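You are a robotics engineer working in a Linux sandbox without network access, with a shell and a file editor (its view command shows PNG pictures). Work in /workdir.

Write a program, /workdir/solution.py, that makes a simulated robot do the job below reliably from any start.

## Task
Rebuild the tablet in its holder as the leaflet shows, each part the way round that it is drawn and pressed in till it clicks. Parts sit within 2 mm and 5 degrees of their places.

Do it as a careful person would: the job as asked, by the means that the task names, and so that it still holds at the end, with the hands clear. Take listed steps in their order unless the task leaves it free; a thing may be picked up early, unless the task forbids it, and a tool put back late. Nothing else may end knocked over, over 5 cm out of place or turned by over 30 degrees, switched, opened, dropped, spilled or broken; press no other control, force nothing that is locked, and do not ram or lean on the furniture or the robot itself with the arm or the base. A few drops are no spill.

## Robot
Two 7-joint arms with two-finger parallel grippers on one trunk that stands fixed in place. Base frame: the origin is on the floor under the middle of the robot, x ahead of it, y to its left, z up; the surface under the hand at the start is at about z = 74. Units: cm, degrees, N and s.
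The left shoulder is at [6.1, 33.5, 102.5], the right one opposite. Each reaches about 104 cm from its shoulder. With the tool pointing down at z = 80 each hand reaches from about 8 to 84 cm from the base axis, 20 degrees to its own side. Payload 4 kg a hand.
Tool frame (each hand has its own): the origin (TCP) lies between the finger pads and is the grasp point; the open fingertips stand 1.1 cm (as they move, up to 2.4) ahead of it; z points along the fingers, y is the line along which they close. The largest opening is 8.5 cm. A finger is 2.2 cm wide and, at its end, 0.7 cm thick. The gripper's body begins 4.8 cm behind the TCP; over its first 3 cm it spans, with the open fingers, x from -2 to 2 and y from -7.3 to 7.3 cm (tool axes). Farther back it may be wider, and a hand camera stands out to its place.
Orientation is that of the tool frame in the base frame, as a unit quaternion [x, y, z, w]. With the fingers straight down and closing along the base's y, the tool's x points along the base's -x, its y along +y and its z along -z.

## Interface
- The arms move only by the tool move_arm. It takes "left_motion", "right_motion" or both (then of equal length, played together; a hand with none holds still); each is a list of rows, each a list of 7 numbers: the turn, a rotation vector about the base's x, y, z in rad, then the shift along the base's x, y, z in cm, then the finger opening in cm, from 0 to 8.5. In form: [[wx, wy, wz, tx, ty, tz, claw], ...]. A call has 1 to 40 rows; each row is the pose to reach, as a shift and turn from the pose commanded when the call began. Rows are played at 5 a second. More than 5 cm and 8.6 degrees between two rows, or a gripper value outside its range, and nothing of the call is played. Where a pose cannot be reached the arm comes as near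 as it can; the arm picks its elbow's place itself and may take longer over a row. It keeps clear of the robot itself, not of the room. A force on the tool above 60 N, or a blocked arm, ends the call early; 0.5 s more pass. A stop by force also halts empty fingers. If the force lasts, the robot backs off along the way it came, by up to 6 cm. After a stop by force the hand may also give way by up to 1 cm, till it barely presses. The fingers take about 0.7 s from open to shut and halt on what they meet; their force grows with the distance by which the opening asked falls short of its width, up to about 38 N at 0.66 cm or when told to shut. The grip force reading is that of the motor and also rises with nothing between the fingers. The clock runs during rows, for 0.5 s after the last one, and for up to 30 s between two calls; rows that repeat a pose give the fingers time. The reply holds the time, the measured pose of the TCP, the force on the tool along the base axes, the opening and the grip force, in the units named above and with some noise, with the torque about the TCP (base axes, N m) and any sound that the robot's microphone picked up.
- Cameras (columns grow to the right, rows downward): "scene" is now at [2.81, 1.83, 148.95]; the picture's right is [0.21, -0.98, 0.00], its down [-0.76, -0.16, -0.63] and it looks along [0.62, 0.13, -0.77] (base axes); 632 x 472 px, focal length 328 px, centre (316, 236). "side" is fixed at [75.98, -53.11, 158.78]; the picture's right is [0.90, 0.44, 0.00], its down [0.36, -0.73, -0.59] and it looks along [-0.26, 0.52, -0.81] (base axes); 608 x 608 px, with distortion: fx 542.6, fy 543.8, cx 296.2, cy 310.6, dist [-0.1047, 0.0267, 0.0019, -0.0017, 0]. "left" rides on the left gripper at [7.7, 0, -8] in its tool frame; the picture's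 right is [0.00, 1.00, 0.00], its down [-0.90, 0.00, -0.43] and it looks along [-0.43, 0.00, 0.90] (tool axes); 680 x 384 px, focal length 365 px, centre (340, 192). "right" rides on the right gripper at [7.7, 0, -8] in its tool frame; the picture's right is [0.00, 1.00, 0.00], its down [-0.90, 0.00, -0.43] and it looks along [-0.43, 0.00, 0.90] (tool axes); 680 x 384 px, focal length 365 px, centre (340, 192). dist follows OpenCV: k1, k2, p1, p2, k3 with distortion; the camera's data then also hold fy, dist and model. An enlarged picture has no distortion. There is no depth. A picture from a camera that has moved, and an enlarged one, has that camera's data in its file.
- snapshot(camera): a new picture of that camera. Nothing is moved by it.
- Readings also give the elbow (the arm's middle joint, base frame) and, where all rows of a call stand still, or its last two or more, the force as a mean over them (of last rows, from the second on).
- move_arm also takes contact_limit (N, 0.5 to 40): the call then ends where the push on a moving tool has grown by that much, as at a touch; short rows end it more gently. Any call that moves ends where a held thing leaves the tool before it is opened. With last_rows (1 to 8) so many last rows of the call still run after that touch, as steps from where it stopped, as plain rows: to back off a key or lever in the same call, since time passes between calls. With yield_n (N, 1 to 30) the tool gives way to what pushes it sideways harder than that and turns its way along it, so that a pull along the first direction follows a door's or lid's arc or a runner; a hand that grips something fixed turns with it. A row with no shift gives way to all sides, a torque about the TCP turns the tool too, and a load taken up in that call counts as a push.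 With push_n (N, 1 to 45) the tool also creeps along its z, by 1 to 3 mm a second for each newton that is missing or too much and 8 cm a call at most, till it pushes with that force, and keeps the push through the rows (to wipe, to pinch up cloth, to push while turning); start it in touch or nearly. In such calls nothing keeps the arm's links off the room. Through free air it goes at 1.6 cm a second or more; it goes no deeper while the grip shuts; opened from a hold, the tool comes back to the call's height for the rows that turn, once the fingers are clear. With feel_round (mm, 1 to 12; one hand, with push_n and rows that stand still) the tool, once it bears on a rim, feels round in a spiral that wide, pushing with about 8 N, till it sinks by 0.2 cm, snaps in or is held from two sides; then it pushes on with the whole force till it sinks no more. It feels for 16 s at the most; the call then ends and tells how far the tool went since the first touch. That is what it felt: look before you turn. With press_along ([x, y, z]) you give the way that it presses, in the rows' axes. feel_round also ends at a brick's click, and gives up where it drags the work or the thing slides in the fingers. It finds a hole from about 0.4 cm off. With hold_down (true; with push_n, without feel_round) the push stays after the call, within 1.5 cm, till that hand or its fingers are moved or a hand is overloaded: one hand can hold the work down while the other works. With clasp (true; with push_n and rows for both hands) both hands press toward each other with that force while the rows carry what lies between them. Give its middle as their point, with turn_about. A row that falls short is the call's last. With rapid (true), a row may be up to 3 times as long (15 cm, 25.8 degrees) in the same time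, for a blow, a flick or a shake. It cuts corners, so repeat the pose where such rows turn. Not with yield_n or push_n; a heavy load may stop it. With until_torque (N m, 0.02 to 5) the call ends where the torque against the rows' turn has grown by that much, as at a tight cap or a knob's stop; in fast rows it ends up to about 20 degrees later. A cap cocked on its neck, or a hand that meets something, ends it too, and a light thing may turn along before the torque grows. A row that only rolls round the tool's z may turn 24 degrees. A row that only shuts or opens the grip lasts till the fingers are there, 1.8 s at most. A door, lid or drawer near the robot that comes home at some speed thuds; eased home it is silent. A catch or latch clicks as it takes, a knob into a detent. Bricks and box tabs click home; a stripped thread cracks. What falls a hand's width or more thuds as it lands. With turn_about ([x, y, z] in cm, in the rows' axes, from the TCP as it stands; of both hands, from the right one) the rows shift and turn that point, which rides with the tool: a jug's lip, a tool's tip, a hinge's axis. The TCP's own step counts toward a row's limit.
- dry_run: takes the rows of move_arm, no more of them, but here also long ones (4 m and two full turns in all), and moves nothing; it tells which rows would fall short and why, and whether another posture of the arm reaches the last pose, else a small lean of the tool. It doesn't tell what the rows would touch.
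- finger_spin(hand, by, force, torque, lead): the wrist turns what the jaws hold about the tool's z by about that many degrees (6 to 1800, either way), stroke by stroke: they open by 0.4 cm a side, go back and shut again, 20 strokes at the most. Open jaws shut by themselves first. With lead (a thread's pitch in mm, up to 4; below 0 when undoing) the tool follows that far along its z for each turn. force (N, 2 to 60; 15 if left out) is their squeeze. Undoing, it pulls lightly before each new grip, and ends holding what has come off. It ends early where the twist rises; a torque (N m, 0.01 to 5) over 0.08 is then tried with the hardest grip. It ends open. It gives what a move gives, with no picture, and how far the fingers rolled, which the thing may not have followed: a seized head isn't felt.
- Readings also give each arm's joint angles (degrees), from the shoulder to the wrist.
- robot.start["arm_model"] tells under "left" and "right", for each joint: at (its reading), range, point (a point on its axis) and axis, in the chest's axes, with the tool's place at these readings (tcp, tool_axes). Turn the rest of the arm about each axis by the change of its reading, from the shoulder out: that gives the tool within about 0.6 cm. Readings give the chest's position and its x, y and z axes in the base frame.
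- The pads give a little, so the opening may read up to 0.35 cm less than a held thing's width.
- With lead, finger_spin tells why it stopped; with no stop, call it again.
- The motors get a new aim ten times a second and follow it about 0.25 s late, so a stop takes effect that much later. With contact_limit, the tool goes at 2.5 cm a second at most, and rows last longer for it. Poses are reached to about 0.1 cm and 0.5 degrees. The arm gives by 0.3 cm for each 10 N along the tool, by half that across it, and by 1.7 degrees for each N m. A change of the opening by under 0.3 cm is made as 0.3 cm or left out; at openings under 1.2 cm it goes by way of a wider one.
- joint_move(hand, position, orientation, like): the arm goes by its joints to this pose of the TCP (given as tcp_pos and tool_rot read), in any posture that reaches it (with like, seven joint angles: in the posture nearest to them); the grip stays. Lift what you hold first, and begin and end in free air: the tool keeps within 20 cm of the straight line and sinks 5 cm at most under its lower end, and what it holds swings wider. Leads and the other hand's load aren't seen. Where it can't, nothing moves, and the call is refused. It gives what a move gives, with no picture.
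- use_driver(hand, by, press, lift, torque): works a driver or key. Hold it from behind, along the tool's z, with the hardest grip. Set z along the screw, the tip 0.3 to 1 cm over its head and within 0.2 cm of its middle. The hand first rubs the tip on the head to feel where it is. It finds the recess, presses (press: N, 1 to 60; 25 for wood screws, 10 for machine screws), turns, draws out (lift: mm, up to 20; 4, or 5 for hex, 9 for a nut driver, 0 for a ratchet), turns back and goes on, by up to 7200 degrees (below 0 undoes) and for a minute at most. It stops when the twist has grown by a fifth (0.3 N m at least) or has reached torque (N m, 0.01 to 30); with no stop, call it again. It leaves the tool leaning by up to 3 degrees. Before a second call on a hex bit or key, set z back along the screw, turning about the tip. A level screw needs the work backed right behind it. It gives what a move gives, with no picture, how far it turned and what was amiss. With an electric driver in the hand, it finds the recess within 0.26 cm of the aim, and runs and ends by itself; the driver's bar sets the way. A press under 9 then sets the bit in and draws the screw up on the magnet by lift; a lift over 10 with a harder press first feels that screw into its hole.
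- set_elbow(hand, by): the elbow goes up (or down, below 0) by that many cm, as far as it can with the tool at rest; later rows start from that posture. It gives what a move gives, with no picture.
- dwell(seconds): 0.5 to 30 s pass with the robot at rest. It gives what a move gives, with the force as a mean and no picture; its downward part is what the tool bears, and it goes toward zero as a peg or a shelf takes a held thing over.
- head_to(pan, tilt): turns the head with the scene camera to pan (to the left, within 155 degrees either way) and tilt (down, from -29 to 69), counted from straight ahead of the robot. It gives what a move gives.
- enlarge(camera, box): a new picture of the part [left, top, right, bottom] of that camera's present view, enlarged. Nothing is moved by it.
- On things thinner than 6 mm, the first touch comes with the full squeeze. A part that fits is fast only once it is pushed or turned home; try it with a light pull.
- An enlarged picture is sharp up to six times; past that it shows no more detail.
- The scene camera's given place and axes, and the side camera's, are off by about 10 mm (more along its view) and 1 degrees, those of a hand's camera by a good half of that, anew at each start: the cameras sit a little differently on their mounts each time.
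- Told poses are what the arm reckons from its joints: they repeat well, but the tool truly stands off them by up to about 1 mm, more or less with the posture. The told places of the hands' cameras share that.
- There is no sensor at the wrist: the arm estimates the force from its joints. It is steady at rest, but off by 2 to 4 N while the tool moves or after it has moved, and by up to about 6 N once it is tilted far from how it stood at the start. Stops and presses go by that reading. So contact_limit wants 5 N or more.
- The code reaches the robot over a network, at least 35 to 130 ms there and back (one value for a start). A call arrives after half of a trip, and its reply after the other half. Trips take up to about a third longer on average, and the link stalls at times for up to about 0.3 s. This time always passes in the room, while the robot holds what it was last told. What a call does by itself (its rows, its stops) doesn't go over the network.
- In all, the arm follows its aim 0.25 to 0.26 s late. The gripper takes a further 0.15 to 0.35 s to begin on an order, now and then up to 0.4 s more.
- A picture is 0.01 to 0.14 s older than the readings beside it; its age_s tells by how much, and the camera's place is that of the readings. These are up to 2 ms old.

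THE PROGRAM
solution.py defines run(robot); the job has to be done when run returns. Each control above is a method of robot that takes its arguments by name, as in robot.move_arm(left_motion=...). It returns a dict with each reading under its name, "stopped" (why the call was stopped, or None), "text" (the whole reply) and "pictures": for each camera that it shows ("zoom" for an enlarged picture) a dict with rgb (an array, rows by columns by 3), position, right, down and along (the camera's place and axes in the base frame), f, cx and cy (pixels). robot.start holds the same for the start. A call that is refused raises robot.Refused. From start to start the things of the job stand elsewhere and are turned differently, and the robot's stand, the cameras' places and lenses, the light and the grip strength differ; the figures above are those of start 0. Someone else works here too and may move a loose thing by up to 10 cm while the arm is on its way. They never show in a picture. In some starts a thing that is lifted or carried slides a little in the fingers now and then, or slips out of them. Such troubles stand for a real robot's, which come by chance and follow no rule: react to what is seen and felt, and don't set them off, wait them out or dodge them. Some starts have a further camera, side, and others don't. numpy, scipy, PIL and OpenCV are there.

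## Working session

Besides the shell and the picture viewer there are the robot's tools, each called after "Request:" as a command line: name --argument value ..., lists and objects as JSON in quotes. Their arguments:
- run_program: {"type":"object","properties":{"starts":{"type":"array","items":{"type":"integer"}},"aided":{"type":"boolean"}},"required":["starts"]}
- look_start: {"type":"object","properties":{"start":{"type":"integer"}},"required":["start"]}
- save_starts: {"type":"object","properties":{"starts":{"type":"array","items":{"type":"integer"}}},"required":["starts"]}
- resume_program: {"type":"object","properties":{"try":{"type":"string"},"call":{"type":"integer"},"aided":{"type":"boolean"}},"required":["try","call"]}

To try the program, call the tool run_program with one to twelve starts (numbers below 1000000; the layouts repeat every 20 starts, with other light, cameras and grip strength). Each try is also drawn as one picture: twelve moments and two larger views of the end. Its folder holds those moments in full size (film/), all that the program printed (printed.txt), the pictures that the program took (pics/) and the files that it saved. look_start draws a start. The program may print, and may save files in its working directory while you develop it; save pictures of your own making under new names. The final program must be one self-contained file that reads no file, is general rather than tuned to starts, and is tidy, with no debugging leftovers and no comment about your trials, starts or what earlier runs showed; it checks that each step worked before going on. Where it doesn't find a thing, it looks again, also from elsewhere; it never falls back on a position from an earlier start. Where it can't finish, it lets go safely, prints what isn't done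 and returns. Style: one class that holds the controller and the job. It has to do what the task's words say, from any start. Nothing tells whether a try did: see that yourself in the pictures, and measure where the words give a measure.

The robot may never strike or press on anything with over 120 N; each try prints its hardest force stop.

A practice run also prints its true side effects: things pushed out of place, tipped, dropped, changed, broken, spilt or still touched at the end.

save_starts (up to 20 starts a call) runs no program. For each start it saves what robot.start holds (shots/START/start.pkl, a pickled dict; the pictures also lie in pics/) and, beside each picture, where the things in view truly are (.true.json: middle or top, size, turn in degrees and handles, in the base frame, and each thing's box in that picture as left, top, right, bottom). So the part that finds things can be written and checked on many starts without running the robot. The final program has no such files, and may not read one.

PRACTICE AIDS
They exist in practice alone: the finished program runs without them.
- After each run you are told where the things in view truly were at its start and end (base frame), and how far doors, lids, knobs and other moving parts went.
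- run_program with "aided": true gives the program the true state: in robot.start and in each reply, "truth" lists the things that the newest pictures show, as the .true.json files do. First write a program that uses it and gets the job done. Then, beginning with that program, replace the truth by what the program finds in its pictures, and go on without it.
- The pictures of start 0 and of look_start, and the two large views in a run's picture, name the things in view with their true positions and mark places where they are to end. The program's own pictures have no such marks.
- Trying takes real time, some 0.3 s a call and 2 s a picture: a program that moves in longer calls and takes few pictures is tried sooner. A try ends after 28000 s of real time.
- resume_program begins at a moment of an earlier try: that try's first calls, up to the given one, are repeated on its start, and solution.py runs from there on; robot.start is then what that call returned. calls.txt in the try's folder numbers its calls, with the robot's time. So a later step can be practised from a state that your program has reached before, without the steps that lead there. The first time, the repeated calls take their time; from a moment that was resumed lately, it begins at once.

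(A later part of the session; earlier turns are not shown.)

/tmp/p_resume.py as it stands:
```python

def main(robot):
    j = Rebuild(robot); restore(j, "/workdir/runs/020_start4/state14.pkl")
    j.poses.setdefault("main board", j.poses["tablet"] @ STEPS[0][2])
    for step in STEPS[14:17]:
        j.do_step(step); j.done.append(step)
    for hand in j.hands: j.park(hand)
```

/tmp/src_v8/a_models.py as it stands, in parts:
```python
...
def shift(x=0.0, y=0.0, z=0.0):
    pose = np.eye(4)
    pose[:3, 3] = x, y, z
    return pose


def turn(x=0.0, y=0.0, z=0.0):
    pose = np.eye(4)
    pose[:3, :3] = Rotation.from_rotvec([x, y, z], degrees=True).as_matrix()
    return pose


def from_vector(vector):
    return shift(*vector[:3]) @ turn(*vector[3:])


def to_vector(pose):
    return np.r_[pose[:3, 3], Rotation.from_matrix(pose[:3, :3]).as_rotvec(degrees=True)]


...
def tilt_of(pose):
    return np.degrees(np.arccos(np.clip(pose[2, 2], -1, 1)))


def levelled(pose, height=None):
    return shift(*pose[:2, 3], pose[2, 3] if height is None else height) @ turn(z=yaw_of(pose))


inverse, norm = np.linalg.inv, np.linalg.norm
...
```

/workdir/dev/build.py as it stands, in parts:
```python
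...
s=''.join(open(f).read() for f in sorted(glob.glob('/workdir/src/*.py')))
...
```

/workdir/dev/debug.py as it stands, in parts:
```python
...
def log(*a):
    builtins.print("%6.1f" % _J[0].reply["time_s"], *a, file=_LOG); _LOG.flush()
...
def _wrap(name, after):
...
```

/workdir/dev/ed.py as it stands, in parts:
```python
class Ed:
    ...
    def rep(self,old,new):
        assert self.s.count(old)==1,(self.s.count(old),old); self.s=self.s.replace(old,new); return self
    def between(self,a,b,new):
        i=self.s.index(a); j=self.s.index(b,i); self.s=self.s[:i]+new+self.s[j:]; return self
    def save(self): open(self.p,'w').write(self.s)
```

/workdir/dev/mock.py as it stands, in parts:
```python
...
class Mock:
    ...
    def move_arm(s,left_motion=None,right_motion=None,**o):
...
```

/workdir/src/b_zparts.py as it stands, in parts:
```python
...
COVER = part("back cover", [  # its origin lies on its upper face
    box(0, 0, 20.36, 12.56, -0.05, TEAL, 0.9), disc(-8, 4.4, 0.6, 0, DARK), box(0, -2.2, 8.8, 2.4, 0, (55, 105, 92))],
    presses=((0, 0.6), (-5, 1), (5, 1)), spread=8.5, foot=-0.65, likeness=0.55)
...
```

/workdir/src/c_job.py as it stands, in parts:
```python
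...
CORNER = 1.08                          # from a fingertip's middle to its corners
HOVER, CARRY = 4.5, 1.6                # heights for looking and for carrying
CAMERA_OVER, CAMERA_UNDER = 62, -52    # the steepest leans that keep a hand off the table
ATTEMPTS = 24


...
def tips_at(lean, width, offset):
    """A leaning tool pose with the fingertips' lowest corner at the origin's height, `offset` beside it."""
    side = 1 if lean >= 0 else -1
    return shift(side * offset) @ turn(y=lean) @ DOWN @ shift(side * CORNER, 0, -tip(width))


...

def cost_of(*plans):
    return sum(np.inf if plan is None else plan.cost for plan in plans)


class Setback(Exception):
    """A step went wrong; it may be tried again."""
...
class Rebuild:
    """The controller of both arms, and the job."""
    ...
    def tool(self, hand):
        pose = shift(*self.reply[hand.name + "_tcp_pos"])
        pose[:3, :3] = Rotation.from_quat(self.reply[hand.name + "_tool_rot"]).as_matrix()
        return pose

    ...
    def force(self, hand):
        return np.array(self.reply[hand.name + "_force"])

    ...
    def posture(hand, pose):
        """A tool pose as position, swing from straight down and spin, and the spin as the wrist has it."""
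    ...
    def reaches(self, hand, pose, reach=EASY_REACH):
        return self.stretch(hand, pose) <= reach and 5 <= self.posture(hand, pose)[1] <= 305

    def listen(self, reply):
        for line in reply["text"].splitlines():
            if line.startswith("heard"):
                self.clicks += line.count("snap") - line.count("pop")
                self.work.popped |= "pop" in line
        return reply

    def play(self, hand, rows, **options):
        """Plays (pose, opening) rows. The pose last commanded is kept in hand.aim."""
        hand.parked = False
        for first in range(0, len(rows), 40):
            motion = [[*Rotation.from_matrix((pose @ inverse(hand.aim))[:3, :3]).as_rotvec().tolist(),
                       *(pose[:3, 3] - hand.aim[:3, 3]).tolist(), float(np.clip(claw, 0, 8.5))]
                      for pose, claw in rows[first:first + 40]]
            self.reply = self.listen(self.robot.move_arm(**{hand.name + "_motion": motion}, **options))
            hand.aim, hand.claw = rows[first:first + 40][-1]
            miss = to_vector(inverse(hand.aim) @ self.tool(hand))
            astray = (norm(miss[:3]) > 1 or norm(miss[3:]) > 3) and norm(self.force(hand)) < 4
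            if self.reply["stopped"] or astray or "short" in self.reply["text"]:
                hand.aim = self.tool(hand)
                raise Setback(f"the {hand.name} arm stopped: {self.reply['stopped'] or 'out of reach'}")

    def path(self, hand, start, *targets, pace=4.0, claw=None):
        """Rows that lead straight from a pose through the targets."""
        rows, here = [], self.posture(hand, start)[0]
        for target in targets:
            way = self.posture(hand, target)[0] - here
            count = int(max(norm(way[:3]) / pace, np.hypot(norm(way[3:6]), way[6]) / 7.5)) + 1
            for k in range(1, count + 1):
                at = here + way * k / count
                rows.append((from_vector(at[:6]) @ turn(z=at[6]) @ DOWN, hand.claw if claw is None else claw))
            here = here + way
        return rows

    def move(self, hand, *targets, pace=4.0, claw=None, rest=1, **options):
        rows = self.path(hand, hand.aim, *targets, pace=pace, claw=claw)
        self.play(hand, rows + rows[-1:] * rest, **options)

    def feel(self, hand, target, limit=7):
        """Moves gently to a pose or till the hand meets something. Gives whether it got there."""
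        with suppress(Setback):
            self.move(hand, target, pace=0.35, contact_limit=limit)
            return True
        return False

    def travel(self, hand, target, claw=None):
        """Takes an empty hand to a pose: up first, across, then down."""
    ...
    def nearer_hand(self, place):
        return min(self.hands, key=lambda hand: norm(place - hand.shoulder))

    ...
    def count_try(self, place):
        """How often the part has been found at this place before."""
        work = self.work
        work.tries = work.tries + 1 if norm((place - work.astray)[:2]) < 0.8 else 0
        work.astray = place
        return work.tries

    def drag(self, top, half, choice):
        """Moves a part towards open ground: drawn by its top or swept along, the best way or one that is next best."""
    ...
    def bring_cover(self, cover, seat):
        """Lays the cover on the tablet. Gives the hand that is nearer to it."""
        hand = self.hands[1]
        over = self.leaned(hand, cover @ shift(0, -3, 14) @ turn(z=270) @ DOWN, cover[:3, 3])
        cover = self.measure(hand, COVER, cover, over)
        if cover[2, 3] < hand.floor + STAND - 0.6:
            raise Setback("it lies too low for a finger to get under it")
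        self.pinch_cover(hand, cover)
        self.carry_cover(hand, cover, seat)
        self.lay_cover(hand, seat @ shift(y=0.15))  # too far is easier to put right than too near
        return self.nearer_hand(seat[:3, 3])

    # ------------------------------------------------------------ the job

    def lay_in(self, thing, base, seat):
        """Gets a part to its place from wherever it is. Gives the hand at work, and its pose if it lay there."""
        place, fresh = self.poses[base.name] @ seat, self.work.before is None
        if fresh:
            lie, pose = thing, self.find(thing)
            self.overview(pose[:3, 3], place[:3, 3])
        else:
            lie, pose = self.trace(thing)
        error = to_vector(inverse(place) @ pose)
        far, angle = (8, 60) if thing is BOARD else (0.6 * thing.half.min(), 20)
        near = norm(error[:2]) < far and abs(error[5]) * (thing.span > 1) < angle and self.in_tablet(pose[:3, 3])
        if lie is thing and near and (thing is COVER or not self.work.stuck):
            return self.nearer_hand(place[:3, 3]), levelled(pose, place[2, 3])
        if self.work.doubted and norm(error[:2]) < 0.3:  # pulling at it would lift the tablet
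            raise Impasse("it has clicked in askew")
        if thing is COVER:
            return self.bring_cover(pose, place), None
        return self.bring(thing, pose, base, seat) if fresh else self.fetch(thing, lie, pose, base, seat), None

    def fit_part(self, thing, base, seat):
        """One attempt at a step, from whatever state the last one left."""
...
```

View /workdir/dev/a.png

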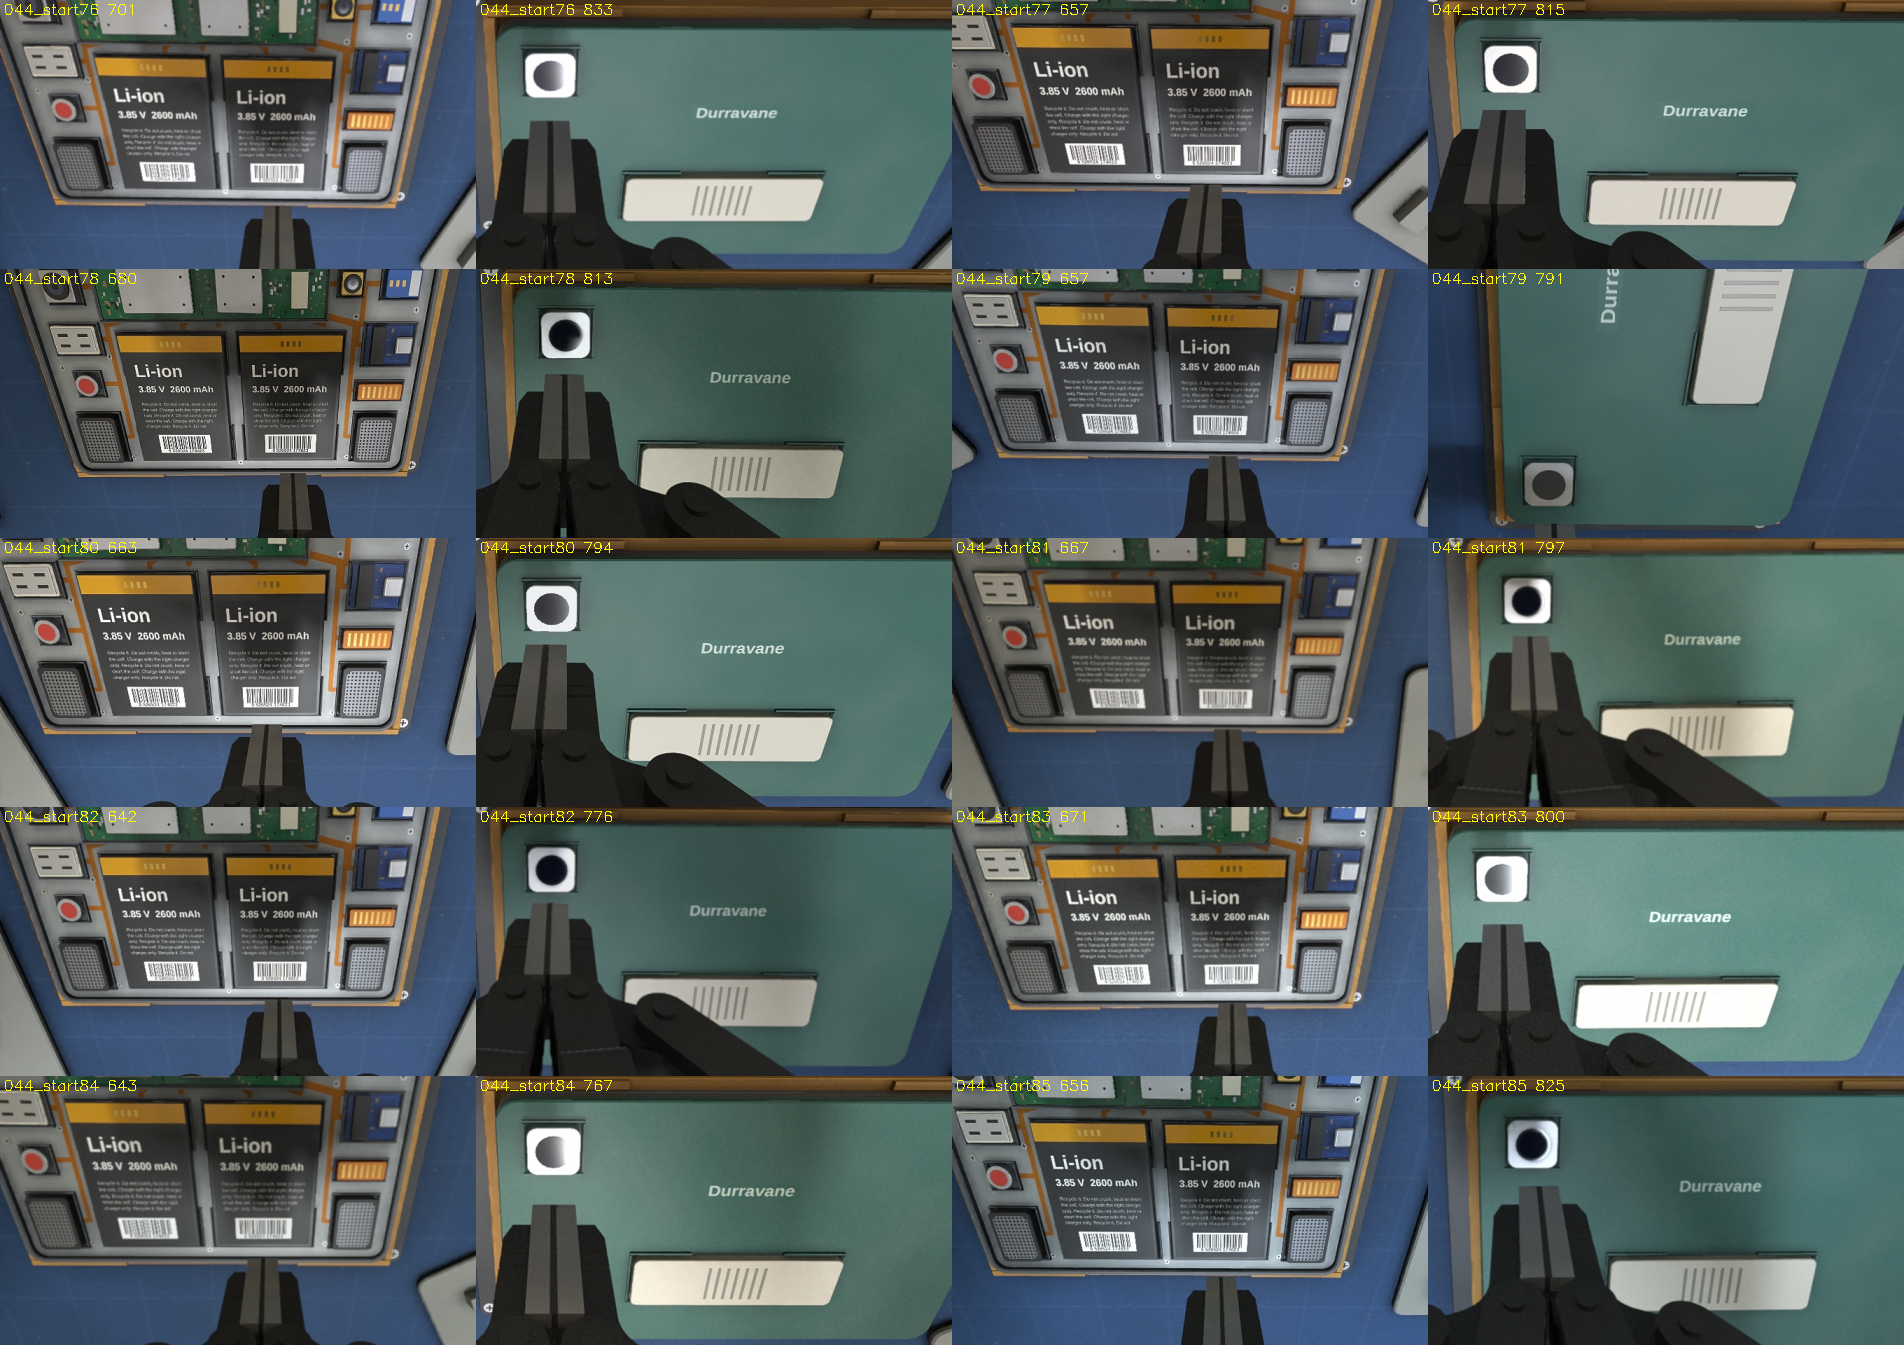

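```bash
cd /workdir && cat dev/resume.sh; cat dev/debug.py; cat dev/p_drop.py; cat dev/build.py; ls runs | tr '\n' ' '
```

```text
#!/bin/bash
# usage: resume.sh RUNNO STEP [LASTSTEP]  -> builds solution.py that restores the state and prints the call number
n=${1%%:*}; st=${1#*:}; d=$(ls -d /workdir/runs/$(printf %03d $n)_*start$st)
cat > /tmp/p_resume.py <<EOF

def main(robot):
    j = Rebuild(robot); restore(j, "$d/state$(printf %02d $2).pkl")
    j.poses.setdefault("main board", j.poses["tablet"] @ STEPS[0][2])
    for step in STEPS[$2:${3:-17}]:
        j.do_step(step); j.done.append(step)
    for hand in j.hands: j.park(hand)
EOF
python3 /workdir/dev/build.py /tmp/p_resume.py; grep "STEP $2 " $d/log.txt; basename $d


# ======== development hooks ========
import builtins, time as _time, pickle as _pickle
np.set_printoptions(precision=2, suppress=True, linewidth=220)
_LOG = open("log.txt", "w"); _VIEWS = []; _J = [None]
def log(*a):
    builtins.print("%6.1f" % _J[0].reply["time_s"], *a, file=_LOG); _LOG.flush()
def _v(p): return to_vector(p).round(2)
def _wrap(name, after):
    orig = getattr(Rebuild, name)
    def f(self, *a, **k):
        try: r = orig(self, *a, **k)
        except Setback as e:
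            if name in ("play", "fit_part", "prepare"): log("  !!", name, e)
            if name == "play": _play(self, None, *a, **k)
            raise
        try: after(self, r, *a, **k)
        except Exception as e: log('  hook', name, repr(e))
        return r
    setattr(Rebuild, name, f)
_init = Rebuild.__init__
def _i(self, robot): _init(self, robot); _J[0] = self
Rebuild.__init__ = _i
_fit = fit
def fit(views, edges, pose, reach, spread):
    r = _fit(views, edges, pose, reach, spread)
    if edges is COVER.edges: log('   coverfit', _v(r[0]), '%.2f' % r[1])
    for v in views[-1:]:
        if getattr(v, "best", (0, 0, -1))[2] < r[1] or len(views) > 1: v.best = (edges, r[0], r[1], pose)
    return r
_fu = fit_upright
def fit_upright(view, thing, pose, reach, spread):
    r = _fu(view, thing, pose, reach, spread)
    if getattr(view, "best", (0, 0, -1))[2] < r[1]: view.best = (thing.edges, r[0], r[1], pose)
    return r
def _look(self, v, hand, thing=None, pose=None, margin=0):
    import inspect
    v.tag = "%d %s %s %s" % (len(_VIEWS), inspect.stack()[2].function, hand.name[0], thing.name if thing else ""); v.t = self.reply["time_s"]
    _VIEWS.append(v); v.truth = list(_TRUTH)
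    if thing is not None and thing.name == "back cover": log("   truth", [(t["centre"], t["yaw"], t["tilt"]) for t in _TRUTH if t["name"] == "back cover"])
    if VERBOSE > 1: log("      mount", _v(inverse(v.tool) @ v.told))
    for o in _VIEWS[-8:-7]: _VIEWS[-8] = Record(**_packed(o))
def _packed(v):
    d = dict(vars(v)); d.pop("changed", None)
    if v.rgb.ndim == 3: d["rgb"] = cv2.imencode(".jpg", v.rgb.astype(np.uint8), [1, 97, cv2.IMWRITE_JPEG_SAMPLING_FACTOR, cv2.IMWRITE_JPEG_SAMPLING_FACTOR_444])[1]; d["clear"] = cv2.imencode(".png", v.clear.astype(np.uint8))[1]
    return d
_wrap("look", _look)
def _play(self, r, hand, rows, **k):
    t = self.reply["text"]; extra = [l for l in t.split("\n") if l and not l.startswith(("left", "right", "time", "chest", "head", "stops so far", "stopped in"))]
    if "short" in t: extra += [l for l in t.split("\n") if "short" in l]
    if extra: log("   text:", [e[:200] for e in extra])
    if VERBOSE:
        import inspect
        fn = [s.function for s in inspect.stack()[2:6] if s.function not in ("f", "move", "travel")][:1]
        log("     ", fn, hand.name[0], "err", self.tool(hand)[:3, 3] - hand.aim[:3, 3], "F", self.force(hand), "w", self.width(hand), self.reply[hand.name + "_grip_force"], "q", np.round(self.reply[hand.name + "_joint angles"]).astype(int))
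VERBOSE = 1; STOP_AT_FAILURE = False
_wrap("play", _play)
_wrap("find_tablet", lambda s, r: log("tablet", _v(s.poses["tablet"])))
_wrap("calibrate", lambda s, r, h: log("eye", h.name, _v(h.eye), "tablet", _v(s.poses["tablet"])))
_se = Rebuild.solve_eye
def _solve(hand, sightings, tablet, floor=None):
    r = _se(hand, sightings, tablet, floor)
    if len(sightings) >= 5 or floor: log("  solve", _v(hand.eye), _v(r), floor)
    if floor:
        for t, s in sightings: log("      res", _v(inverse(r) @ t @ hand.eye @ s))
    return r
Rebuild.solve_eye = staticmethod(_solve)
_wrap("survey", lambda s, r, p, things: log("survey", p, {t.name: [(_v(q)[[0, 1, 2, 5]]).tolist() for q in s.loose[t.name]] for t in things}))
_wrap("plan", lambda s, r, t, p, g, *a: log("PLAN", t.name, r and (r.hand.name, "cost %.1f" % r.cost, "w", r.width, "post", s.posture(r.hand, g @ r.grip)[0][3:])))
_wrap("measure", lambda s, r, h, t, p, o, level=1: log("  measured", _v(r), "z-floor %.2f" % (r[2, 3] - h.floor), "match %.2f" % _VIEWS[-1].best[2]))
_wrap("pick", lambda s, r, t, p, plan: log("  held", _v(plan.grip @ plan.hand.held), "match %.2f" % _VIEWS[-1].best[2], "w", s.width(plan.hand)))
_lah = Rebuild.look_at_held
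def _lah2(s, h, t):
    old = h.held
    try: return _lah(s, h, t)
    finally: log("  slid", _v(inverse(old) @ h.held), "match %.2f" % getattr(_VIEWS[-1], "best", (0, 0, -1))[2], "w", s.width(h))
Rebuild.look_at_held = _lah2
_rf = Rebuild.refresh
def _rf2(s, h, b, *a):
    old = s.poses[b.name]; r = _rf(s, h, b, *a)
    if b is BOARD: return r
    log("  refresh", h.name[0], b.name, _v(inverse(old) @ r)[[0, 1, 2, 5]], "holder", _v(inverse(s.holder) @ r)[[0, 1, 5]] if b is TABLET else "", "match %.2f" % _VIEWS[-1].best[2]); return r
Rebuild.refresh = _rf2
_wrap("misfit", lambda s, r, *a: log("  CHECK", _v(inverse(r.place) @ r.pose)[[0, 1, 2, 5]], "match %.2f" % _VIEWS[-1].best[2], "" if r.face_up else "NOT FACE UP"))
_wrap("draw", lambda s, r, h, p, way, c, d: log("  DRAW", (way @ p - p)[:2, 3], d))
_wrap("prepare", lambda s, r: None)
_wrap("press", lambda s, r, *a: log("  PRESS clicks", s.clicks, "of", len(s.done) + 1))
_wrap("free_spot", lambda s, r, *a: log("  RELAY", _v(inverse(s.poses["tablet"]) @ r)))
_wrap("fit_part", lambda s, r, *a: None)
for _n in ("pinch_cover", "carry_cover", "lay_cover"): _wrap(_n, lambda s, r, *a, _n=_n: log("  done", _n, [(h.name, _v(h.held)) for h in s.hands if h.held is not None]))
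def _truth(name): return [(t["centre"], t["yaw"], t["tilt"]) for t in _TRUTH if name.split()[-1] in t["name"] and name.split()[0] in t["name"]]
def _kind(t, lie): return "UP" if lie is t else "EDGE" if lie.height > t.height else "DOWN"
def LOGREC(t, lie, score, match, new, ok, pose): log("     lie", _kind(t, lie), "%.2f %.2f new %.2f" % (score, match, new), int(ok), _v(pose).round(1))
def LOGRTROUBLE(t):
    if not isinstance(t, Setback):
        import traceback; log('!! CRASH', traceback.format_exc()); print('CRASH', repr(t))
def LOGRISE(stayed, rose): log("  rise: err stayed %.0f rose %.0f" % (stayed, rose), "ALONG" * int(stayed > 1.1 * rose + 3))
_ch = changes
def changes(*a):
    r = _ch(*a); log("  changes", [(round(float(p.area), 1), p.place[:2].round(1).tolist()) for p in sorted(r, key=lambda e: -e.area)[:5]]); return r
_wrap("recognise", lambda s, r, t, p, radius, o: log("  RECOGNISE", p, r and (_kind(t, r[0]), _v(r[1])), "truth", _truth(t.name)))
_wrap("drag", lambda s, r, p, h, c: log("  DRAG", p[:3, 3], c))
_wrap("turn_over", lambda s, r, *a: log("  TIPPED"))
_wrap("clear_away", lambda s, r, *a: log("  CLEARED"))
_wrap("grips_by_room", lambda s, r, lie, p: log("  GRIPS", s.work.tries, [a + "%+.1f" % q[:2, 3].sum() for a, q in r], "half"))
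_ds = Rebuild.do_step
def _state(s): return dict(poses=s.poses, loose=s.loose, done=len(s.done), clicks=s.clicks, holder=s.holder, hands=[dict(floor=h.floor, eye=h.eye, aim=h.aim, claw=h.claw, parked=h.parked) for h in s.hands])
def _ds2(s, step):
    log("STEP", len(s.done), step[0].name, "call", _CALLS[0]); _pickle.dump(_state(s), open("state%02d.pkl" % len(s.done), "wb"))
    if not _ds(s, step):
        log("GAVE UP", step[0].name); print("GAVE UP", step[0].name)
        if step[0] in (BOARD, COVER) or STOP_AT_FAILURE: return False
        s.clicks = len(s.done) + 1; s.poses[step[0].name] = s.poses[step[1].name] @ step[2]
    return True
Rebuild.do_step = _ds2
def restore(s, path):
    st = _pickle.load(open(path, "rb")); s.poses, s.loose, s.clicks = st["poses"], st["loose"], st["clicks"]; s.done = STEPS[:st["done"]]
    s.holder = st.get("holder", s.poses["tablet"]); [s.loose.setdefault(t[0].name, []) for t in STEPS]
    for h in s.hands: h.floor = s.holder[2, 3]
    for h, d in zip(s.hands, st["hands"]): vars(h).update(d)
def print(*a): _PRINTED.append(" ".join(map(str, a)))
_PRINTED = []
_CALLS = [0]
class _Counted:
    def __init__(self, r): self._r = r; self.start = r.start; self.Refused = r.Refused
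    def __getattr__(self, n):
        f = getattr(self._r, n)
        def g(**k):
            _CALLS[0] += 1; r = f(**k)
            if "truth" in r and r.get("pictures"): _TRUTH[:] = r["truth"]["things"] if isinstance(r["truth"], dict) else r["truth"]
            return r
        return g
_TRUTH = []
def main(robot): Rebuild(robot).run()
def run(robot):
    t0 = _time.time()
    try: main(_Counted(robot))
    except Exception as e:
        import traceback; log('!! CRASH', traceback.format_exc()); print('CRASH', repr(e))
    finally:
        builtins.print(len(_PRINTED), "lines;", [l for l in _PRINTED if "GAVE" in l or "CRASH" in l], _PRINTED[-1:])
        log("real", _time.time() - t0, "cpu", _time.process_time(), "views", len(_VIEWS))
        import resource; log('rss MB', resource.getrusage(0).ru_maxrss // 1024); out = [_packed(v) for v in _VIEWS]
        _pickle.dump(out, open("views.pkl", "wb"))

# practice only: lets each part fall once, somewhere on its way
_sd = Rebuild.set_down
_RNG = [None]
DROP = set(range(17))
def _sd2(s, hand, thing, goal, base=None):
    if _RNG[0] is None: _RNG[0] = np.random.default_rng(int(abs(s.holder[0, 3] + s.holder[1, 3]) * 1000))
    rng = _RNG[0]
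    if len(s.done) in DROP and not hasattr(s.work, "dropped"):
        s.work.dropped = True
        place = goal if base is None else s.poses[base.name] @ goal
        height = max(hand.floor, place[2, 3]) + CARRY
        rows = s.path(hand, hand.aim, *[levelled(end, height) @ inverse(hand.held) for end in (hand.aim @ hand.held, place)], pace=3.0)
        k = int(rng.integers(0, len(rows))); pitch = rng.uniform(25, 55) if rng.random() < 0.35 else 0
        log("  FORCED DROP row", k, "of", len(rows), "pitch %.0f" % pitch)
        if pitch:
            end = shift(z=0.5) @ rows[k][0] @ turn(y=pitch)
            if not s.reaches(hand, end): end = rows[k][0]
            rows = rows[:k + 1] + s.path(hand, rows[k][0], end); k = len(rows); rows += rows[-1:] * 3
        rows = rows[:k] + [(p, hand.claw + 1.0) for p, _ in (rows + rows[-1:] * 3)[k:k + 3]]
        s.play(hand, rows); raise Setback("dropped on purpose")
    return _sd(s, hand, thing, goal, base)
Rebuild.set_down = _sd2
ATTEMPTS = 12
import glob,sys
s=''.join(open(f).read() for f in sorted(glob.glob('/workdir/src/*.py')))
if 'final' in sys.argv: s=''.join(l for l in s.splitlines(True) if 'LOGR' not in l)
else: s+=open('/workdir/dev/debug.py').read()
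for f in sys.argv[1:]:
    if f.endswith('.py'): s+=open(f).read()
open('/workdir/solution.py','w').write(s); compile(s,'solution.py','exec')
002_start0 003_start0 004_start0 005_start0 006_start0 007_start0 008_start0 009_start0 010_start0 011_start16 012_start0 013_start0 014_start0 015_start4 016_start4 017_start4 018_start4 019_start4 020_start4 021_start4 022_start0 022_start13 022_start15 022_start9 023_start0 023_start13 023_start15 023_start9 024_start0 024_start13 024_start15 024_start9 025_start9 026_start9 027_start0 028_start0 029_start1 029_start10 029_start2 029_start3 029_start5 029_start6 029_start7 029_start8 030_start11 030_start12 030_start14 030_start4 031_start20 031_start29 031_start36 031_start37 031_start38 031_start39 031_start40 031_start9 032_start29 033_start101 033_start106 033_start113 033_start117 034_start117 035_start121 035_start126 035_start133 035_start137 036_start41 036_start42 036_start43 036_start44 036_start45 036_start46 036_start47 036_start48 037_start141 037_start144 037_start147 037_start152 038_start49 038_start50 038_start51 038_start52 038_start53 038_start54 038_start55 038_start56 038_start57 038_start58 039_start49 039_start55 039_start58 039_start59 039_start60 039_start61 039_start62 039_start63 039_start64 039_start65 040_start55 040_start61 041_start66 041_start67 041_start68 041_start69 041_start70 041_start71 041_start72 041_start73 041_start74 041_start75 042_start68 042_start69 043_start161 043_start166 043_start173 043_start178 044_start76 044_start77 044_start78 044_start79 044_start80 044_start81 044_start82 044_start83 044_start84 044_start85 
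```

```bash
cd /workdir && cat dev/ed.py && grep -n "self.play(" src/c_job.py && grep -n "play" dev/mock.py dev/p_*.py | head -20; for r in 039_start59 039_start60 039_start62 039_start63 039_start64 039_start65 036_start41 036_start42 036_start43 036_start44 036_start46 036_start47 036_start48; do echo $r $(grep "STEP 14 " runs/$r/log.txt) $(grep -m1 "^ *[0-9.]* tablet" runs/$r/log.txt | cut -c8-40) $(grep -A400 "STEP 14 " runs/$r/log.txt | grep -m1 measured | cut -c8-70); done
```

```text
class Ed:
    def __init__(self,p): self.p=p; self.s=open(p).read()
    def rep(self,old,new):
        assert self.s.count(old)==1,(self.s.count(old),old); self.s=self.s.replace(old,new); return self
    def between(self,a,b,new):
        i=self.s.index(a); j=self.s.index(b,i); self.s=self.s[:i]+new+self.s[j:]; return self
    def save(self): open(self.p,'w').write(self.s)
152:        self.play(hand, rows + rows[-1:] * rest, **options)
171:        self.play(hand, rows + rows[-1:])
180:                return self.play(hand, rows + rows[-1:])
865:        self.play(hand, [(cover @ self.under_edge(grip, 34, width), width) for width in (2.8, 2.5, 2.2, 2.0, 2.0)])
872:        self.play(hand, rows + rows[-1:] * 2)
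908:        self.play(hand, rows)
dev/p_drop.py:21:        s.play(hand, rows); raise Setback("dropped on purpose")
039_start59 1129.9 STEP 14 back cover call 750 tablet [ 60. 6.9 76. -0. measured [ 84.27 -13.85 77.27 0.27 -0.19 -73.37] z-floor
039_start60 tablet [ 59.77 12.1 76. -0.
039_start62 793.9 STEP 14 back cover call 600 tablet [ 60.23 1.48 76. -0. measured [ 82.02 -26.71 77.23 -0.09 -0.37 -101.83] z-
039_start63 865.5 STEP 14 back cover call 632 tablet [ 65.19 6.9 76. -0. measured [ 86.91 -15.68 77.26 -0.22 -0.18 -89.96] z-floor
039_start64 846.4 STEP 14 back cover call 588 tablet [ 59.32 -2.58 76. -0. measured [ 77.68 -29.91 77.31 0.11 -0.12 -115.6 ] z-
039_start65 1195.7 STEP 14 back cover call 742 tablet [ 65.19 -2.81 76. -0. measured [ 85.64 -27.93 77.19 -0.1 -0. -85.01] z-floor
036_start41 830.5 STEP 14 back cover call 630 tablet [ 64.97 -3.03 76. -0. measured [ 78.26 -28.98 77.25 -0.04 -0.2 -114.27] z-
036_start42 819.4 STEP 14 back cover call 637 tablet [ 60. 1.26 76. -0. measured [ 81.98 -26.85 77.28 0.14 -0.43 -102.24] z-
036_start43 930.8 STEP 14 back cover call 673 tablet [ 65.19 7.13 76. -0. measured [ 86.96 -15.64 77.36 0.24 -0.44 -90.45] z-floor
036_start44 889.5 STEP 14 back cover call 663 tablet [ 60.45 -2.58 76. -0. measured [ 77.69 -29.84 77.27 0.16 -0.37 -115.38] z-
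036_start46 988.7 STEP 14 back cover call 714 tablet [ 69.49 11.42 76. -0. measured [ 96.48 -13.55 77.09 -0.02 0.16 -113.38] z-
036_start47 807.2 STEP 14 back cover call 612 tablet [ 60. 2.61 76. -0. measured [ 85.65 -23.36 77.28 0.27 -0.3 -73.18] z-floor
036_start48 743.9 STEP 14 back cover call 594 tablet [ 59.55 -2.81 76. -0. measured [ 80.66 -30.21 77.21 0.1 -0.37 -101.69] z-
```

```bash
cd /workdir && cat > /tmp/e1.py <<'EOF'
import sys; sys.path.insert(0,'/workdir/dev')
from ed import Ed
e=Ed('/workdir/src/c_job.py')
e.between('    def play(self, hand, rows, **options):','    def path(self, hand','''    def play(self, hand, rows, other_rows=None, **options):
        """Plays (pose, opening) rows, also the other hand's if given. The pose last commanded is kept in hand.aim."""
        tracks = [(each, rows if each is hand else other_rows) for each in self.hands if each is hand or other_rows]
        for first in range(0, len(rows), 40):
            motions = {each.name + "_motion": [row_for(each.aim, *row) for row in track[first:first + 40]]
                       for each, track in tracks}
            self.reply = self.listen(self.robot.move_arm(**motions, **options))
            failed = self.reply["stopped"] or "short" in self.reply["text"]
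            for each, track in tracks:
                (each.aim, each.claw), each.parked = track[first:first + 40][-1], False
                miss = to_vector(inverse(each.aim) @ self.tool(each))
                failed = failed or (norm(miss[:3]) > 1 or norm(miss[3:]) > 3) and norm(self.force(each)) < 4
            if failed:
                for each, _ in tracks:
                    each.aim = self.tool(each)
                raise Setback(f"the {hand.name} arm stopped: {self.reply['stopped'] or 'out of reach'}")

''')
e.rep('''def cost_of(*plans):''','''def row_for(aim, pose, claw):
    """The row of move_arm that leads from the pose last commanded to another one."""
    return [*Rotation.from_matrix((pose @ inverse(aim))[:3, :3]).as_rotvec().tolist(),
            *(pose[:3, 3] - aim[:3, 3]).tolist(), float(np.clip(claw, 0, 8.5))]


def cost_of(*plans):''')
e.rep('''    # ------------------------------------------------------------ the job
''','''    def clasp_grip(self, hand, *ends):
        """A hand's pose in the cover's frame, with its outer pad on a short side, that it reaches at both ends."""
        edge, grips = shift(-hand.side * COVER.half[0], 0, -0.5), []
        for roll, flip, lean in itertools.product((14, 20, 26), (90, 270), range(-32, 33, 4)):
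            grip = (edge @ turn(y=-hand.side * roll) @ shift(hand.side * CLASP / 2) @ turn(z=flip)
                    @ tips_at(lean, CLASP, CORNER * (lean == 0)))
            tools = [shift(z=HOVER) @ end @ grip for end in ends]
            if all(self.reaches(hand, tool) for tool in tools):
                wrists = [self.posture(hand, tool)[1] for tool in tools]
                grips.append((roll + max(lean, -2 * lean) + 0.1 * np.ptp([*wrists, 180]), grip))
        return min(grips, key=lambda entry: entry[0], default=(0, None))[1]

    def move_both(self, grips, *stations, pace=2.0):
        """Moves the hands through stations: each a pose of the cover, and how far their pads are from it."""
        steps = stations[:1]
        for (start, gap), (end, next_gap) in zip(stations, stations[1:]):
            way = to_vector(inverse(start) @ end)
            shares = np.linspace(0, 1, int(max(norm(way[:3]) / pace, norm(way[3:]) / 5, 4 * abs(next_gap - gap))) + 2)
            steps += tuple((start @ from_vector(share * way), gap + share * (next_gap - gap)) for share in shares)
        self.play(self.hands[0], *[[(pose @ shift(-hand.side * gap) @ grip, CLASP) for pose, gap in steps]
                                   for hand, grip in zip(self.hands, grips)])

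    def clasp_cover(self, cover, seat):
        """Lifts the cover between both hands from wherever it has fallen, and lays it on the tablet."""
        grips, seat = [self.clasp_grip(hand, cover, seat) for hand in self.hands], shift(z=0.35) @ seat
        tries = self.count_try(cover[:3, 3])
        if tries % 3 == 2 or any(grip is None for grip in grips):
            self.drag(cover, COVER.half, tries // 3)
            raise Setback("it had to be drawn clear")
        for index, hand in enumerate(self.hands):
            beside = cover @ shift(-hand.side * 0.8) @ grips[index]
            self.travel(hand, shift(z=HOVER) @ beside, claw=CLASP)
            hand.held = inverse(grips[index])
            self.move(hand, shift(z=1.2) @ beside, pace=1.5, rest=0)
            if not self.feel(hand, beside):
                grips[index] = shift(z=max(0, (hand.aim - beside)[2, 3] - 0.1)) @ grips[index]
            if hand.aim[2, 3] > beside[2, 3] + 0.5:
                raise Setback("there is no room for the fingers")
        rest = self.force(self.hands[0]) - self.force(self.hands[1])
        self.move_both(grips, (cover, 0.8), (cover, -0.3), (cover, -0.3))
        if (rest - self.force(self.hands[0]) + self.force(self.hands[1])) @ cover[:3, 0] < 10:
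            raise Setback("the clasp missed it")
        height = max(cover[2, 3], seat[2, 3]) + 2.5
        ends = cover, shift(z=1.5) @ cover, levelled(cover, height), levelled(seat, height), seat, seat
        self.move_both(grips, *[(end, -0.3) for end in ends])
        self.work.last_seen = seat[:3, 3]
        for hand in self.hands:
            hand.held = None
        self.move_both(grips, (seat, -0.3), (seat, 0.8), (shift(z=HOVER) @ seat, 0.8))

    # ------------------------------------------------------------ the job
''')
e.rep('''        if thing is COVER:
            return self.bring_cover(pose, place), None
''','''        if thing is COVER:
            on_stand = norm(pose[:3, 3] - self.work.before.start) < 2.5 and tilt_of(pose) < 3
            (self.bring_cover if on_stand else self.clasp_cover)(pose, place)
            return self.nearer_hand(place[:3, 3]), None
''')
e.rep('''        """Lays the cover on the tablet. Gives the hand that is nearer to it."""''','''        """Takes the cover from its stand and lays it on the tablet."""''')
e.rep('''  # too far is easier to put right than too near
        return self.nearer_hand(seat[:3, 3])
''','''  # too far is easier to put right than too near
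''')
e.rep('''ATTEMPTS = 24
''','''CLASP = 5.0                            # the opening of hands that carry the cover between them
ATTEMPTS = 24
''')
e.save()
EOF
python3 /tmp/e1.py
cat > dev/p_cover.py <<'EOF'

# practice only: lets the cover fall at given shares of its way, and after each recovery takes stock
SHARE = %SHARE%
_cc = Rebuild.carry_cover
def _cc2(s, hand, cover, seat):
    if hasattr(s.work, "dropped"): return _cc(s, hand, cover, seat)
    s.work.dropped = True
    mv = s.move
    def cut(hand, *targets, pace=4.0, **k):
        del s.move
        rows = s.path(hand, hand.aim, *targets, pace=pace)
        k = int(SHARE * (len(rows) - 1)); log("  FORCED DROP row", k, "of", len(rows))
        here = rows[k][0]
        s.play(hand, rows[:k + 1] + [(here, 1.6)] * 2 + [(here @ shift(z=-z), 1.6) for z in (1.5, 3, 3, 3)]); raise Setback("dropped on purpose")
    s.move = cut
    return _cc(s, hand, cover, seat)
Rebuild.carry_cover = _cc2
_wrap("clasp_cover", lambda s, r, *a: log("  CLASPED"))
_wrap("clasp_grip", lambda s, r, h, *e: log("  claspgrip", h.name, None if r is None else [s.posture(h, x @ r)[0][3:].round() for x in e]))
_wrap("move_both", lambda s, r, *a, **k: log("  both", [(s.force(h), s.tool(h)[:3, 3] - h.aim[:3, 3]) for h in s.hands]))
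ATTEMPTS = 8
EOF
cat > dev/cover.sh <<'EOF'
#!/bin/bash
# usage: cover.sh RUN:START SHARE [LAST]
dev/resume.sh $1 14 ${3:-15}; sed "s/%SHARE%/$2/" dev/p_cover.py > /tmp/p_c.py; python3 dev/build.py /tmp/p_c.py /tmp/p_resume.py
EOF
chmod +x dev/cover.sh; sed -i 's/def _play(self, r, hand, rows, \*\*k):/def _play(self, r, hand, rows, other=None, **k):/' dev/debug.py
grep -n "left_motion\|_motion" dev/mock.py | head; dev/cover.sh 39:62 0.4; awk 'length>120' src/*.py
```

```text
44:    def move_arm(s,left_motion=None,right_motion=None,**o):
46:        for n,m in(('left',left_motion),('right',right_motion)):
 793.9 STEP 14 back cover call 600
039_start62
```

Request:
resume_program --try "039_start62" --call 600 --aided true

```text
start 62: the program ran to its end; ended at 1216 s after 241 calls; force stops 0; side effects: none; picture: runs/045_start62/film.png
truly, at the start (base frame, cm): main board middle [60.8, 27.7, 75.7], turned -87.0 degrees; large camera middle [58.1, -18.1, 75.8], turned -100.0 degrees; small camera middle [51.1, -28.5, 75.8], turned -100.0 degrees; card reader middle [56.0, -34.8, 75.7], turned -4.0 degrees; vibration motor middle [46.3, -22.2, 75.7], turned -96.0 degrees; headphone socket middle [52.6, -17.4, 75.8], turned -95.0 degrees; charging board middle [45.6, -27.8, 75.7], turned -96.0 degrees; antenna module middle [57.4, -23.7, 75.7], turned -8.0 degrees; loudspeaker middle [47.0, -16.7, 75.8], turned -96.0 degrees; loudspeaker middle [44.9, -33.3, 75.8], turned -94.0 degrees; tablet battery middle [52.0, 32.1, 75.7], turned -86.0 degrees; tablet battery middle [52.4, 22.5, 75.7], turned -86.0 degrees; wide shield middle [56.7, -29.2, 75.7], turned -7.0 degrees; small shield middle [50.4, -34.1, 75.7], turned -100.0 degrees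; back cover middle [82.1, -26.7, 77.0], turned -102.0 degrees; camera window middle [51.9, -23.0, 75.7], turned -100.0 degrees
truly, at the end (base frame, cm): main board middle [64.2, 2.8, 76.2], turned -90.0 degrees; large camera middle [64.4, 10.0, 76.3], turned -90.0 degrees; small camera middle [64.5, -4.0, 76.2], turned -91.0 degrees; card reader middle [61.9, 10.0, 76.2], turned -90.0 degrees; vibration motor middle [59.5, 10.0, 76.2], turned -99.0 degrees; headphone socket middle [64.5, -6.4, 76.2], turned -89.0 degrees; charging board middle [61.6, -6.2, 76.2], turned -89.0 degrees; antenna module middle [59.1, -6.0, 76.2], turned -90.0 degrees; loudspeaker middle [56.2, -6.0, 76.3], turned -90.0 degrees; loudspeaker middle [56.2, 10.0, 76.3], turned -91.0 degrees; tablet battery middle [58.5, -1.1, 76.2], turned -90.0 degrees; tablet battery middle [58.5, 5.1, 76.2], turned -90.0 degrees; wide shield middle [64.2, 5.4, 76.3], turned -90.0 degrees; small shield middle [64.2, 1.4, 76.3], turned -90.0 degrees; back cover middle [56.2, -26.2, 75.7], turned -96.0 degrees; camera window middle [51.9, -22.9, 75.7], turned -100.0 degrees
9 lines; ['GAVE UP back cover'] ['GAVE UP back cover']
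```

```bash
cd /workdir; grep -v "coverfit\|\['" runs/045_start62/log.txt | cut -c1-210 | head -70
```

```text
 795.6 STEP 14 back cover call 3
 805.1    truth [([82.1, -26.7, 77.0], -102.0, 0)]
 805.1 survey [ 80.05 -26.02  75.97] {'back cover': [[82.15, -26.66, 77.23, -101.78]]}
 818.3    truth [([82.1, -26.7, 77.0], -102.0, 0)]
 819.6    truth [([82.1, -26.7, 77.0], -102.0, 0)]
 819.6   measured [  82.09  -26.68   77.23   -0.06   -0.28 -101.78] z-floor 1.27 match 1.00
 831.2   done pinch_cover [('right', array([  -0.  ,    0.32,    6.59,    0.  , -127.28, -127.28]))]
 831.2   FORCED DROP row 11 of 30
 835.8   !! fit_part dropped on purpose
 852.5   changes [(375.8, [80.1, -26.1]), (213.5, [56.7, -26.4]), (0.2, [62.6, -8.7]), (0.1, [61.1, -7.5]), (0.1, [65.8, 3.9])]
 855.5    truth [([56.2, -26.3, 75.7], -94.0, 3)]
 856.8    truth [([56.2, -26.3, 75.7], -94.0, 3)]
 856.8      lie UP 0.34 1.01 new 1.00 0 [ 56.1 -26.3  76.1  -0.   -0.  -94.7]
 856.8   RECOGNISE [ 56.21 -26.66  74.42] None truth [([56.2, -26.3, 75.7], -94.0, 3)]
 859.3    truth [([56.2, -26.3, 75.7], -94.0, 3)]
 860.5    truth [([56.2, -26.3, 75.7], -94.0, 3)]
 860.5      lie UP 0.38 1.01 new 1.00 0 [ 56.2 -26.3  76.   -0.    0.  -94.9]
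 860.5   RECOGNISE [ 60.7  -26.68  74.42] None truth [([56.2, -26.3, 75.7], -94.0, 3)]
 863.6    truth [([56.2, -26.3, 75.7], -94.0, 3)]
 864.9    truth [([56.2, -26.3, 75.7], -94.0, 3)]
 864.9   RECOGNISE [ 80.15 -26.34  74.42] None truth [([56.2, -26.3, 75.7], -94.0, 3)]
 867.1    truth [([56.2, -26.3, 75.7], -94.0, 3)]
 867.1 survey [ 60.7  -26.68  85.57] {'back cover': [[56.57, -26.13, 76.95, -95.26]]}
 867.1   claspgrip left [array([-14.,   1.,   0., 175.]), array([-14.,   0.,   0., 180.])]
 867.1   claspgrip right [array([  14.,   -1.,    0., -185.]), array([  14.,   -0.,    0., -180.])]
 890.5   both [(array([-3.1,  1.2, -2.4]), array([ 0.02,  0.02, -0.02])), (array([-1.1,  0.1,  0.9]), array([-0.02, -0.03,  0.01]))]
 890.5   !! fit_part the clasp missed it
 909.3   changes [(380.1, [80.0, -26.1]), (213.1, [56.5, -26.4]), (1.1, [55.3, -8.4]), (0.1, [67.5, 3.3])]
 912.4    truth [([56.2, -26.3, 75.7], -94.0, 3)]
 913.6    truth [([56.2, -26.3, 75.7], -94.0, 3)]
 913.6      lie UP 0.34 1.00 new 1.00 0 [ 56.1 -26.3  76.   -0.   -0.  -94.7]
 913.6   RECOGNISE [ 55.97 -26.66  74.42] None truth [([56.2, -26.3, 75.7], -94.0, 3)]
 916.2    truth [([56.2, -26.3, 75.7], -94.0, 3)]
 917.5    truth [([56.2, -26.3, 75.7], -94.0, 3)]
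 917.5      lie UP 0.35 1.01 new 1.00 0 [ 56.1 -26.3  76.1  -0.   -0.  -94.8]
 917.5   RECOGNISE [ 56.6  -25.84  74.42] None truth [([56.2, -26.3, 75.7], -94.0, 3)]
 920.9    truth [([56.2, -26.3, 75.7], -94.0, 3)]
 922.1    truth [([56.2, -26.3, 75.7], -94.0, 3)]
 922.1   RECOGNISE [ 80.13 -26.38  74.42] None truth [([56.2, -26.3, 75.7], -94.0, 3)]
 924.6    truth [([56.2, -26.3, 75.7], -94.0, 3)]
 924.6 survey [ 56.6  -25.84  76.95] {'back cover': [[56.53, -26.64, 77.18, -95.29]]}
 924.6   claspgrip left [array([-14.,   1.,   0., 175.]), array([-14.,   0.,   0., 180.])]
 924.6   claspgrip right [array([  14.,   -1.,    0., -185.]), array([  14.,   -0.,    0., -180.])]
 948.3   both [(array([-1.4, -0.7, -1.9]), array([-0.01,  0.01, -0.  ])), (array([-1.8, -0.5, -0.3]), array([ 0.01,  0.02, -0.  ]))]
 948.3   !! fit_part the clasp missed it
 966.8   changes [(375.3, [80.1, -26.0]), (213.6, [56.6, -26.3]), (0.4, [67.5, -1.1]), (0.2, [61.2, -7.5]), (0.1, [65.8, -1.0])]
 969.8    truth [([56.2, -26.3, 75.7], -94.0, 3)]
 971.1    truth [([56.2, -26.3, 75.7], -94.0, 3)]
 971.1      lie UP 0.33 1.00 new 1.00 0 [ 56.1 -26.3  76.   -0.   -0.  -94.7]
 971.1   RECOGNISE [ 56.11 -26.62  74.42] None truth [([56.2, -26.3, 75.7], -94.0, 3)]
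 973.5    truth [([56.2, -26.3, 75.7], -94.0, 3)]
 974.7    truth [([56.2, -26.3, 75.7], -94.0, 3)]
 974.7      lie UP 0.36 1.01 new 1.00 0 [ 56.1 -26.3  76.   -0.   -0.  -94.7]
 974.7   RECOGNISE [ 56.56 -26.34  74.42] None truth [([56.2, -26.3, 75.7], -94.0, 3)]
 978.1    truth [([56.2, -26.3, 75.7], -94.0, 3)]
 979.3    truth [([56.2, -26.3, 75.7], -94.0, 3)]
 979.3   RECOGNISE [ 80.18 -26.25  74.42] None truth [([56.2, -26.3, 75.7], -94.0, 3)]
 981.8    truth [([56.2, -26.3, 75.7], -94.0, 3)]
 981.8 survey [ 56.56 -26.34  77.18] {'back cover': [[56.54, -26.07, 77.11, -95.22]]}
 981.8   claspgrip left [array([-14.,   1.,   0., 175.]), array([-14.,   0.,   0., 180.])]
 981.8   claspgrip right [array([  14.,   -1.,    0., -185.]), array([  14.,   -0.,    0., -180.])]
 994.8   DRAW [0.  2.6] 0.5
 994.8   DRAG [ 56.54 -26.07  77.11] 0
 994.8   !! fit_part it had to be drawn clear
1006.0   changes [(374.9, [80.1, -26.0]), (212.9, [56.7, -26.3]), (0.5, [67.4, -1.9]), (0.1, [65.8, 6.1])]
1009.0    truth [([56.2, -26.3, 75.7], -94.0, 3)]
1010.3    truth [([56.2, -26.3, 75.7], -94.0, 3)]
1010.3      lie UP 0.34 1.01 new 1.00 0 [ 56.1 -26.3  76.1  -0.   -0.  -94.6]
1010.3   RECOGNISE [ 56.26 -26.59  74.42] None truth [([56.2, -26.3, 75.7], -94.0, 3)]
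1012.7    truth [([56.2, -26.3, 75.7], -94.0, 3)]
```

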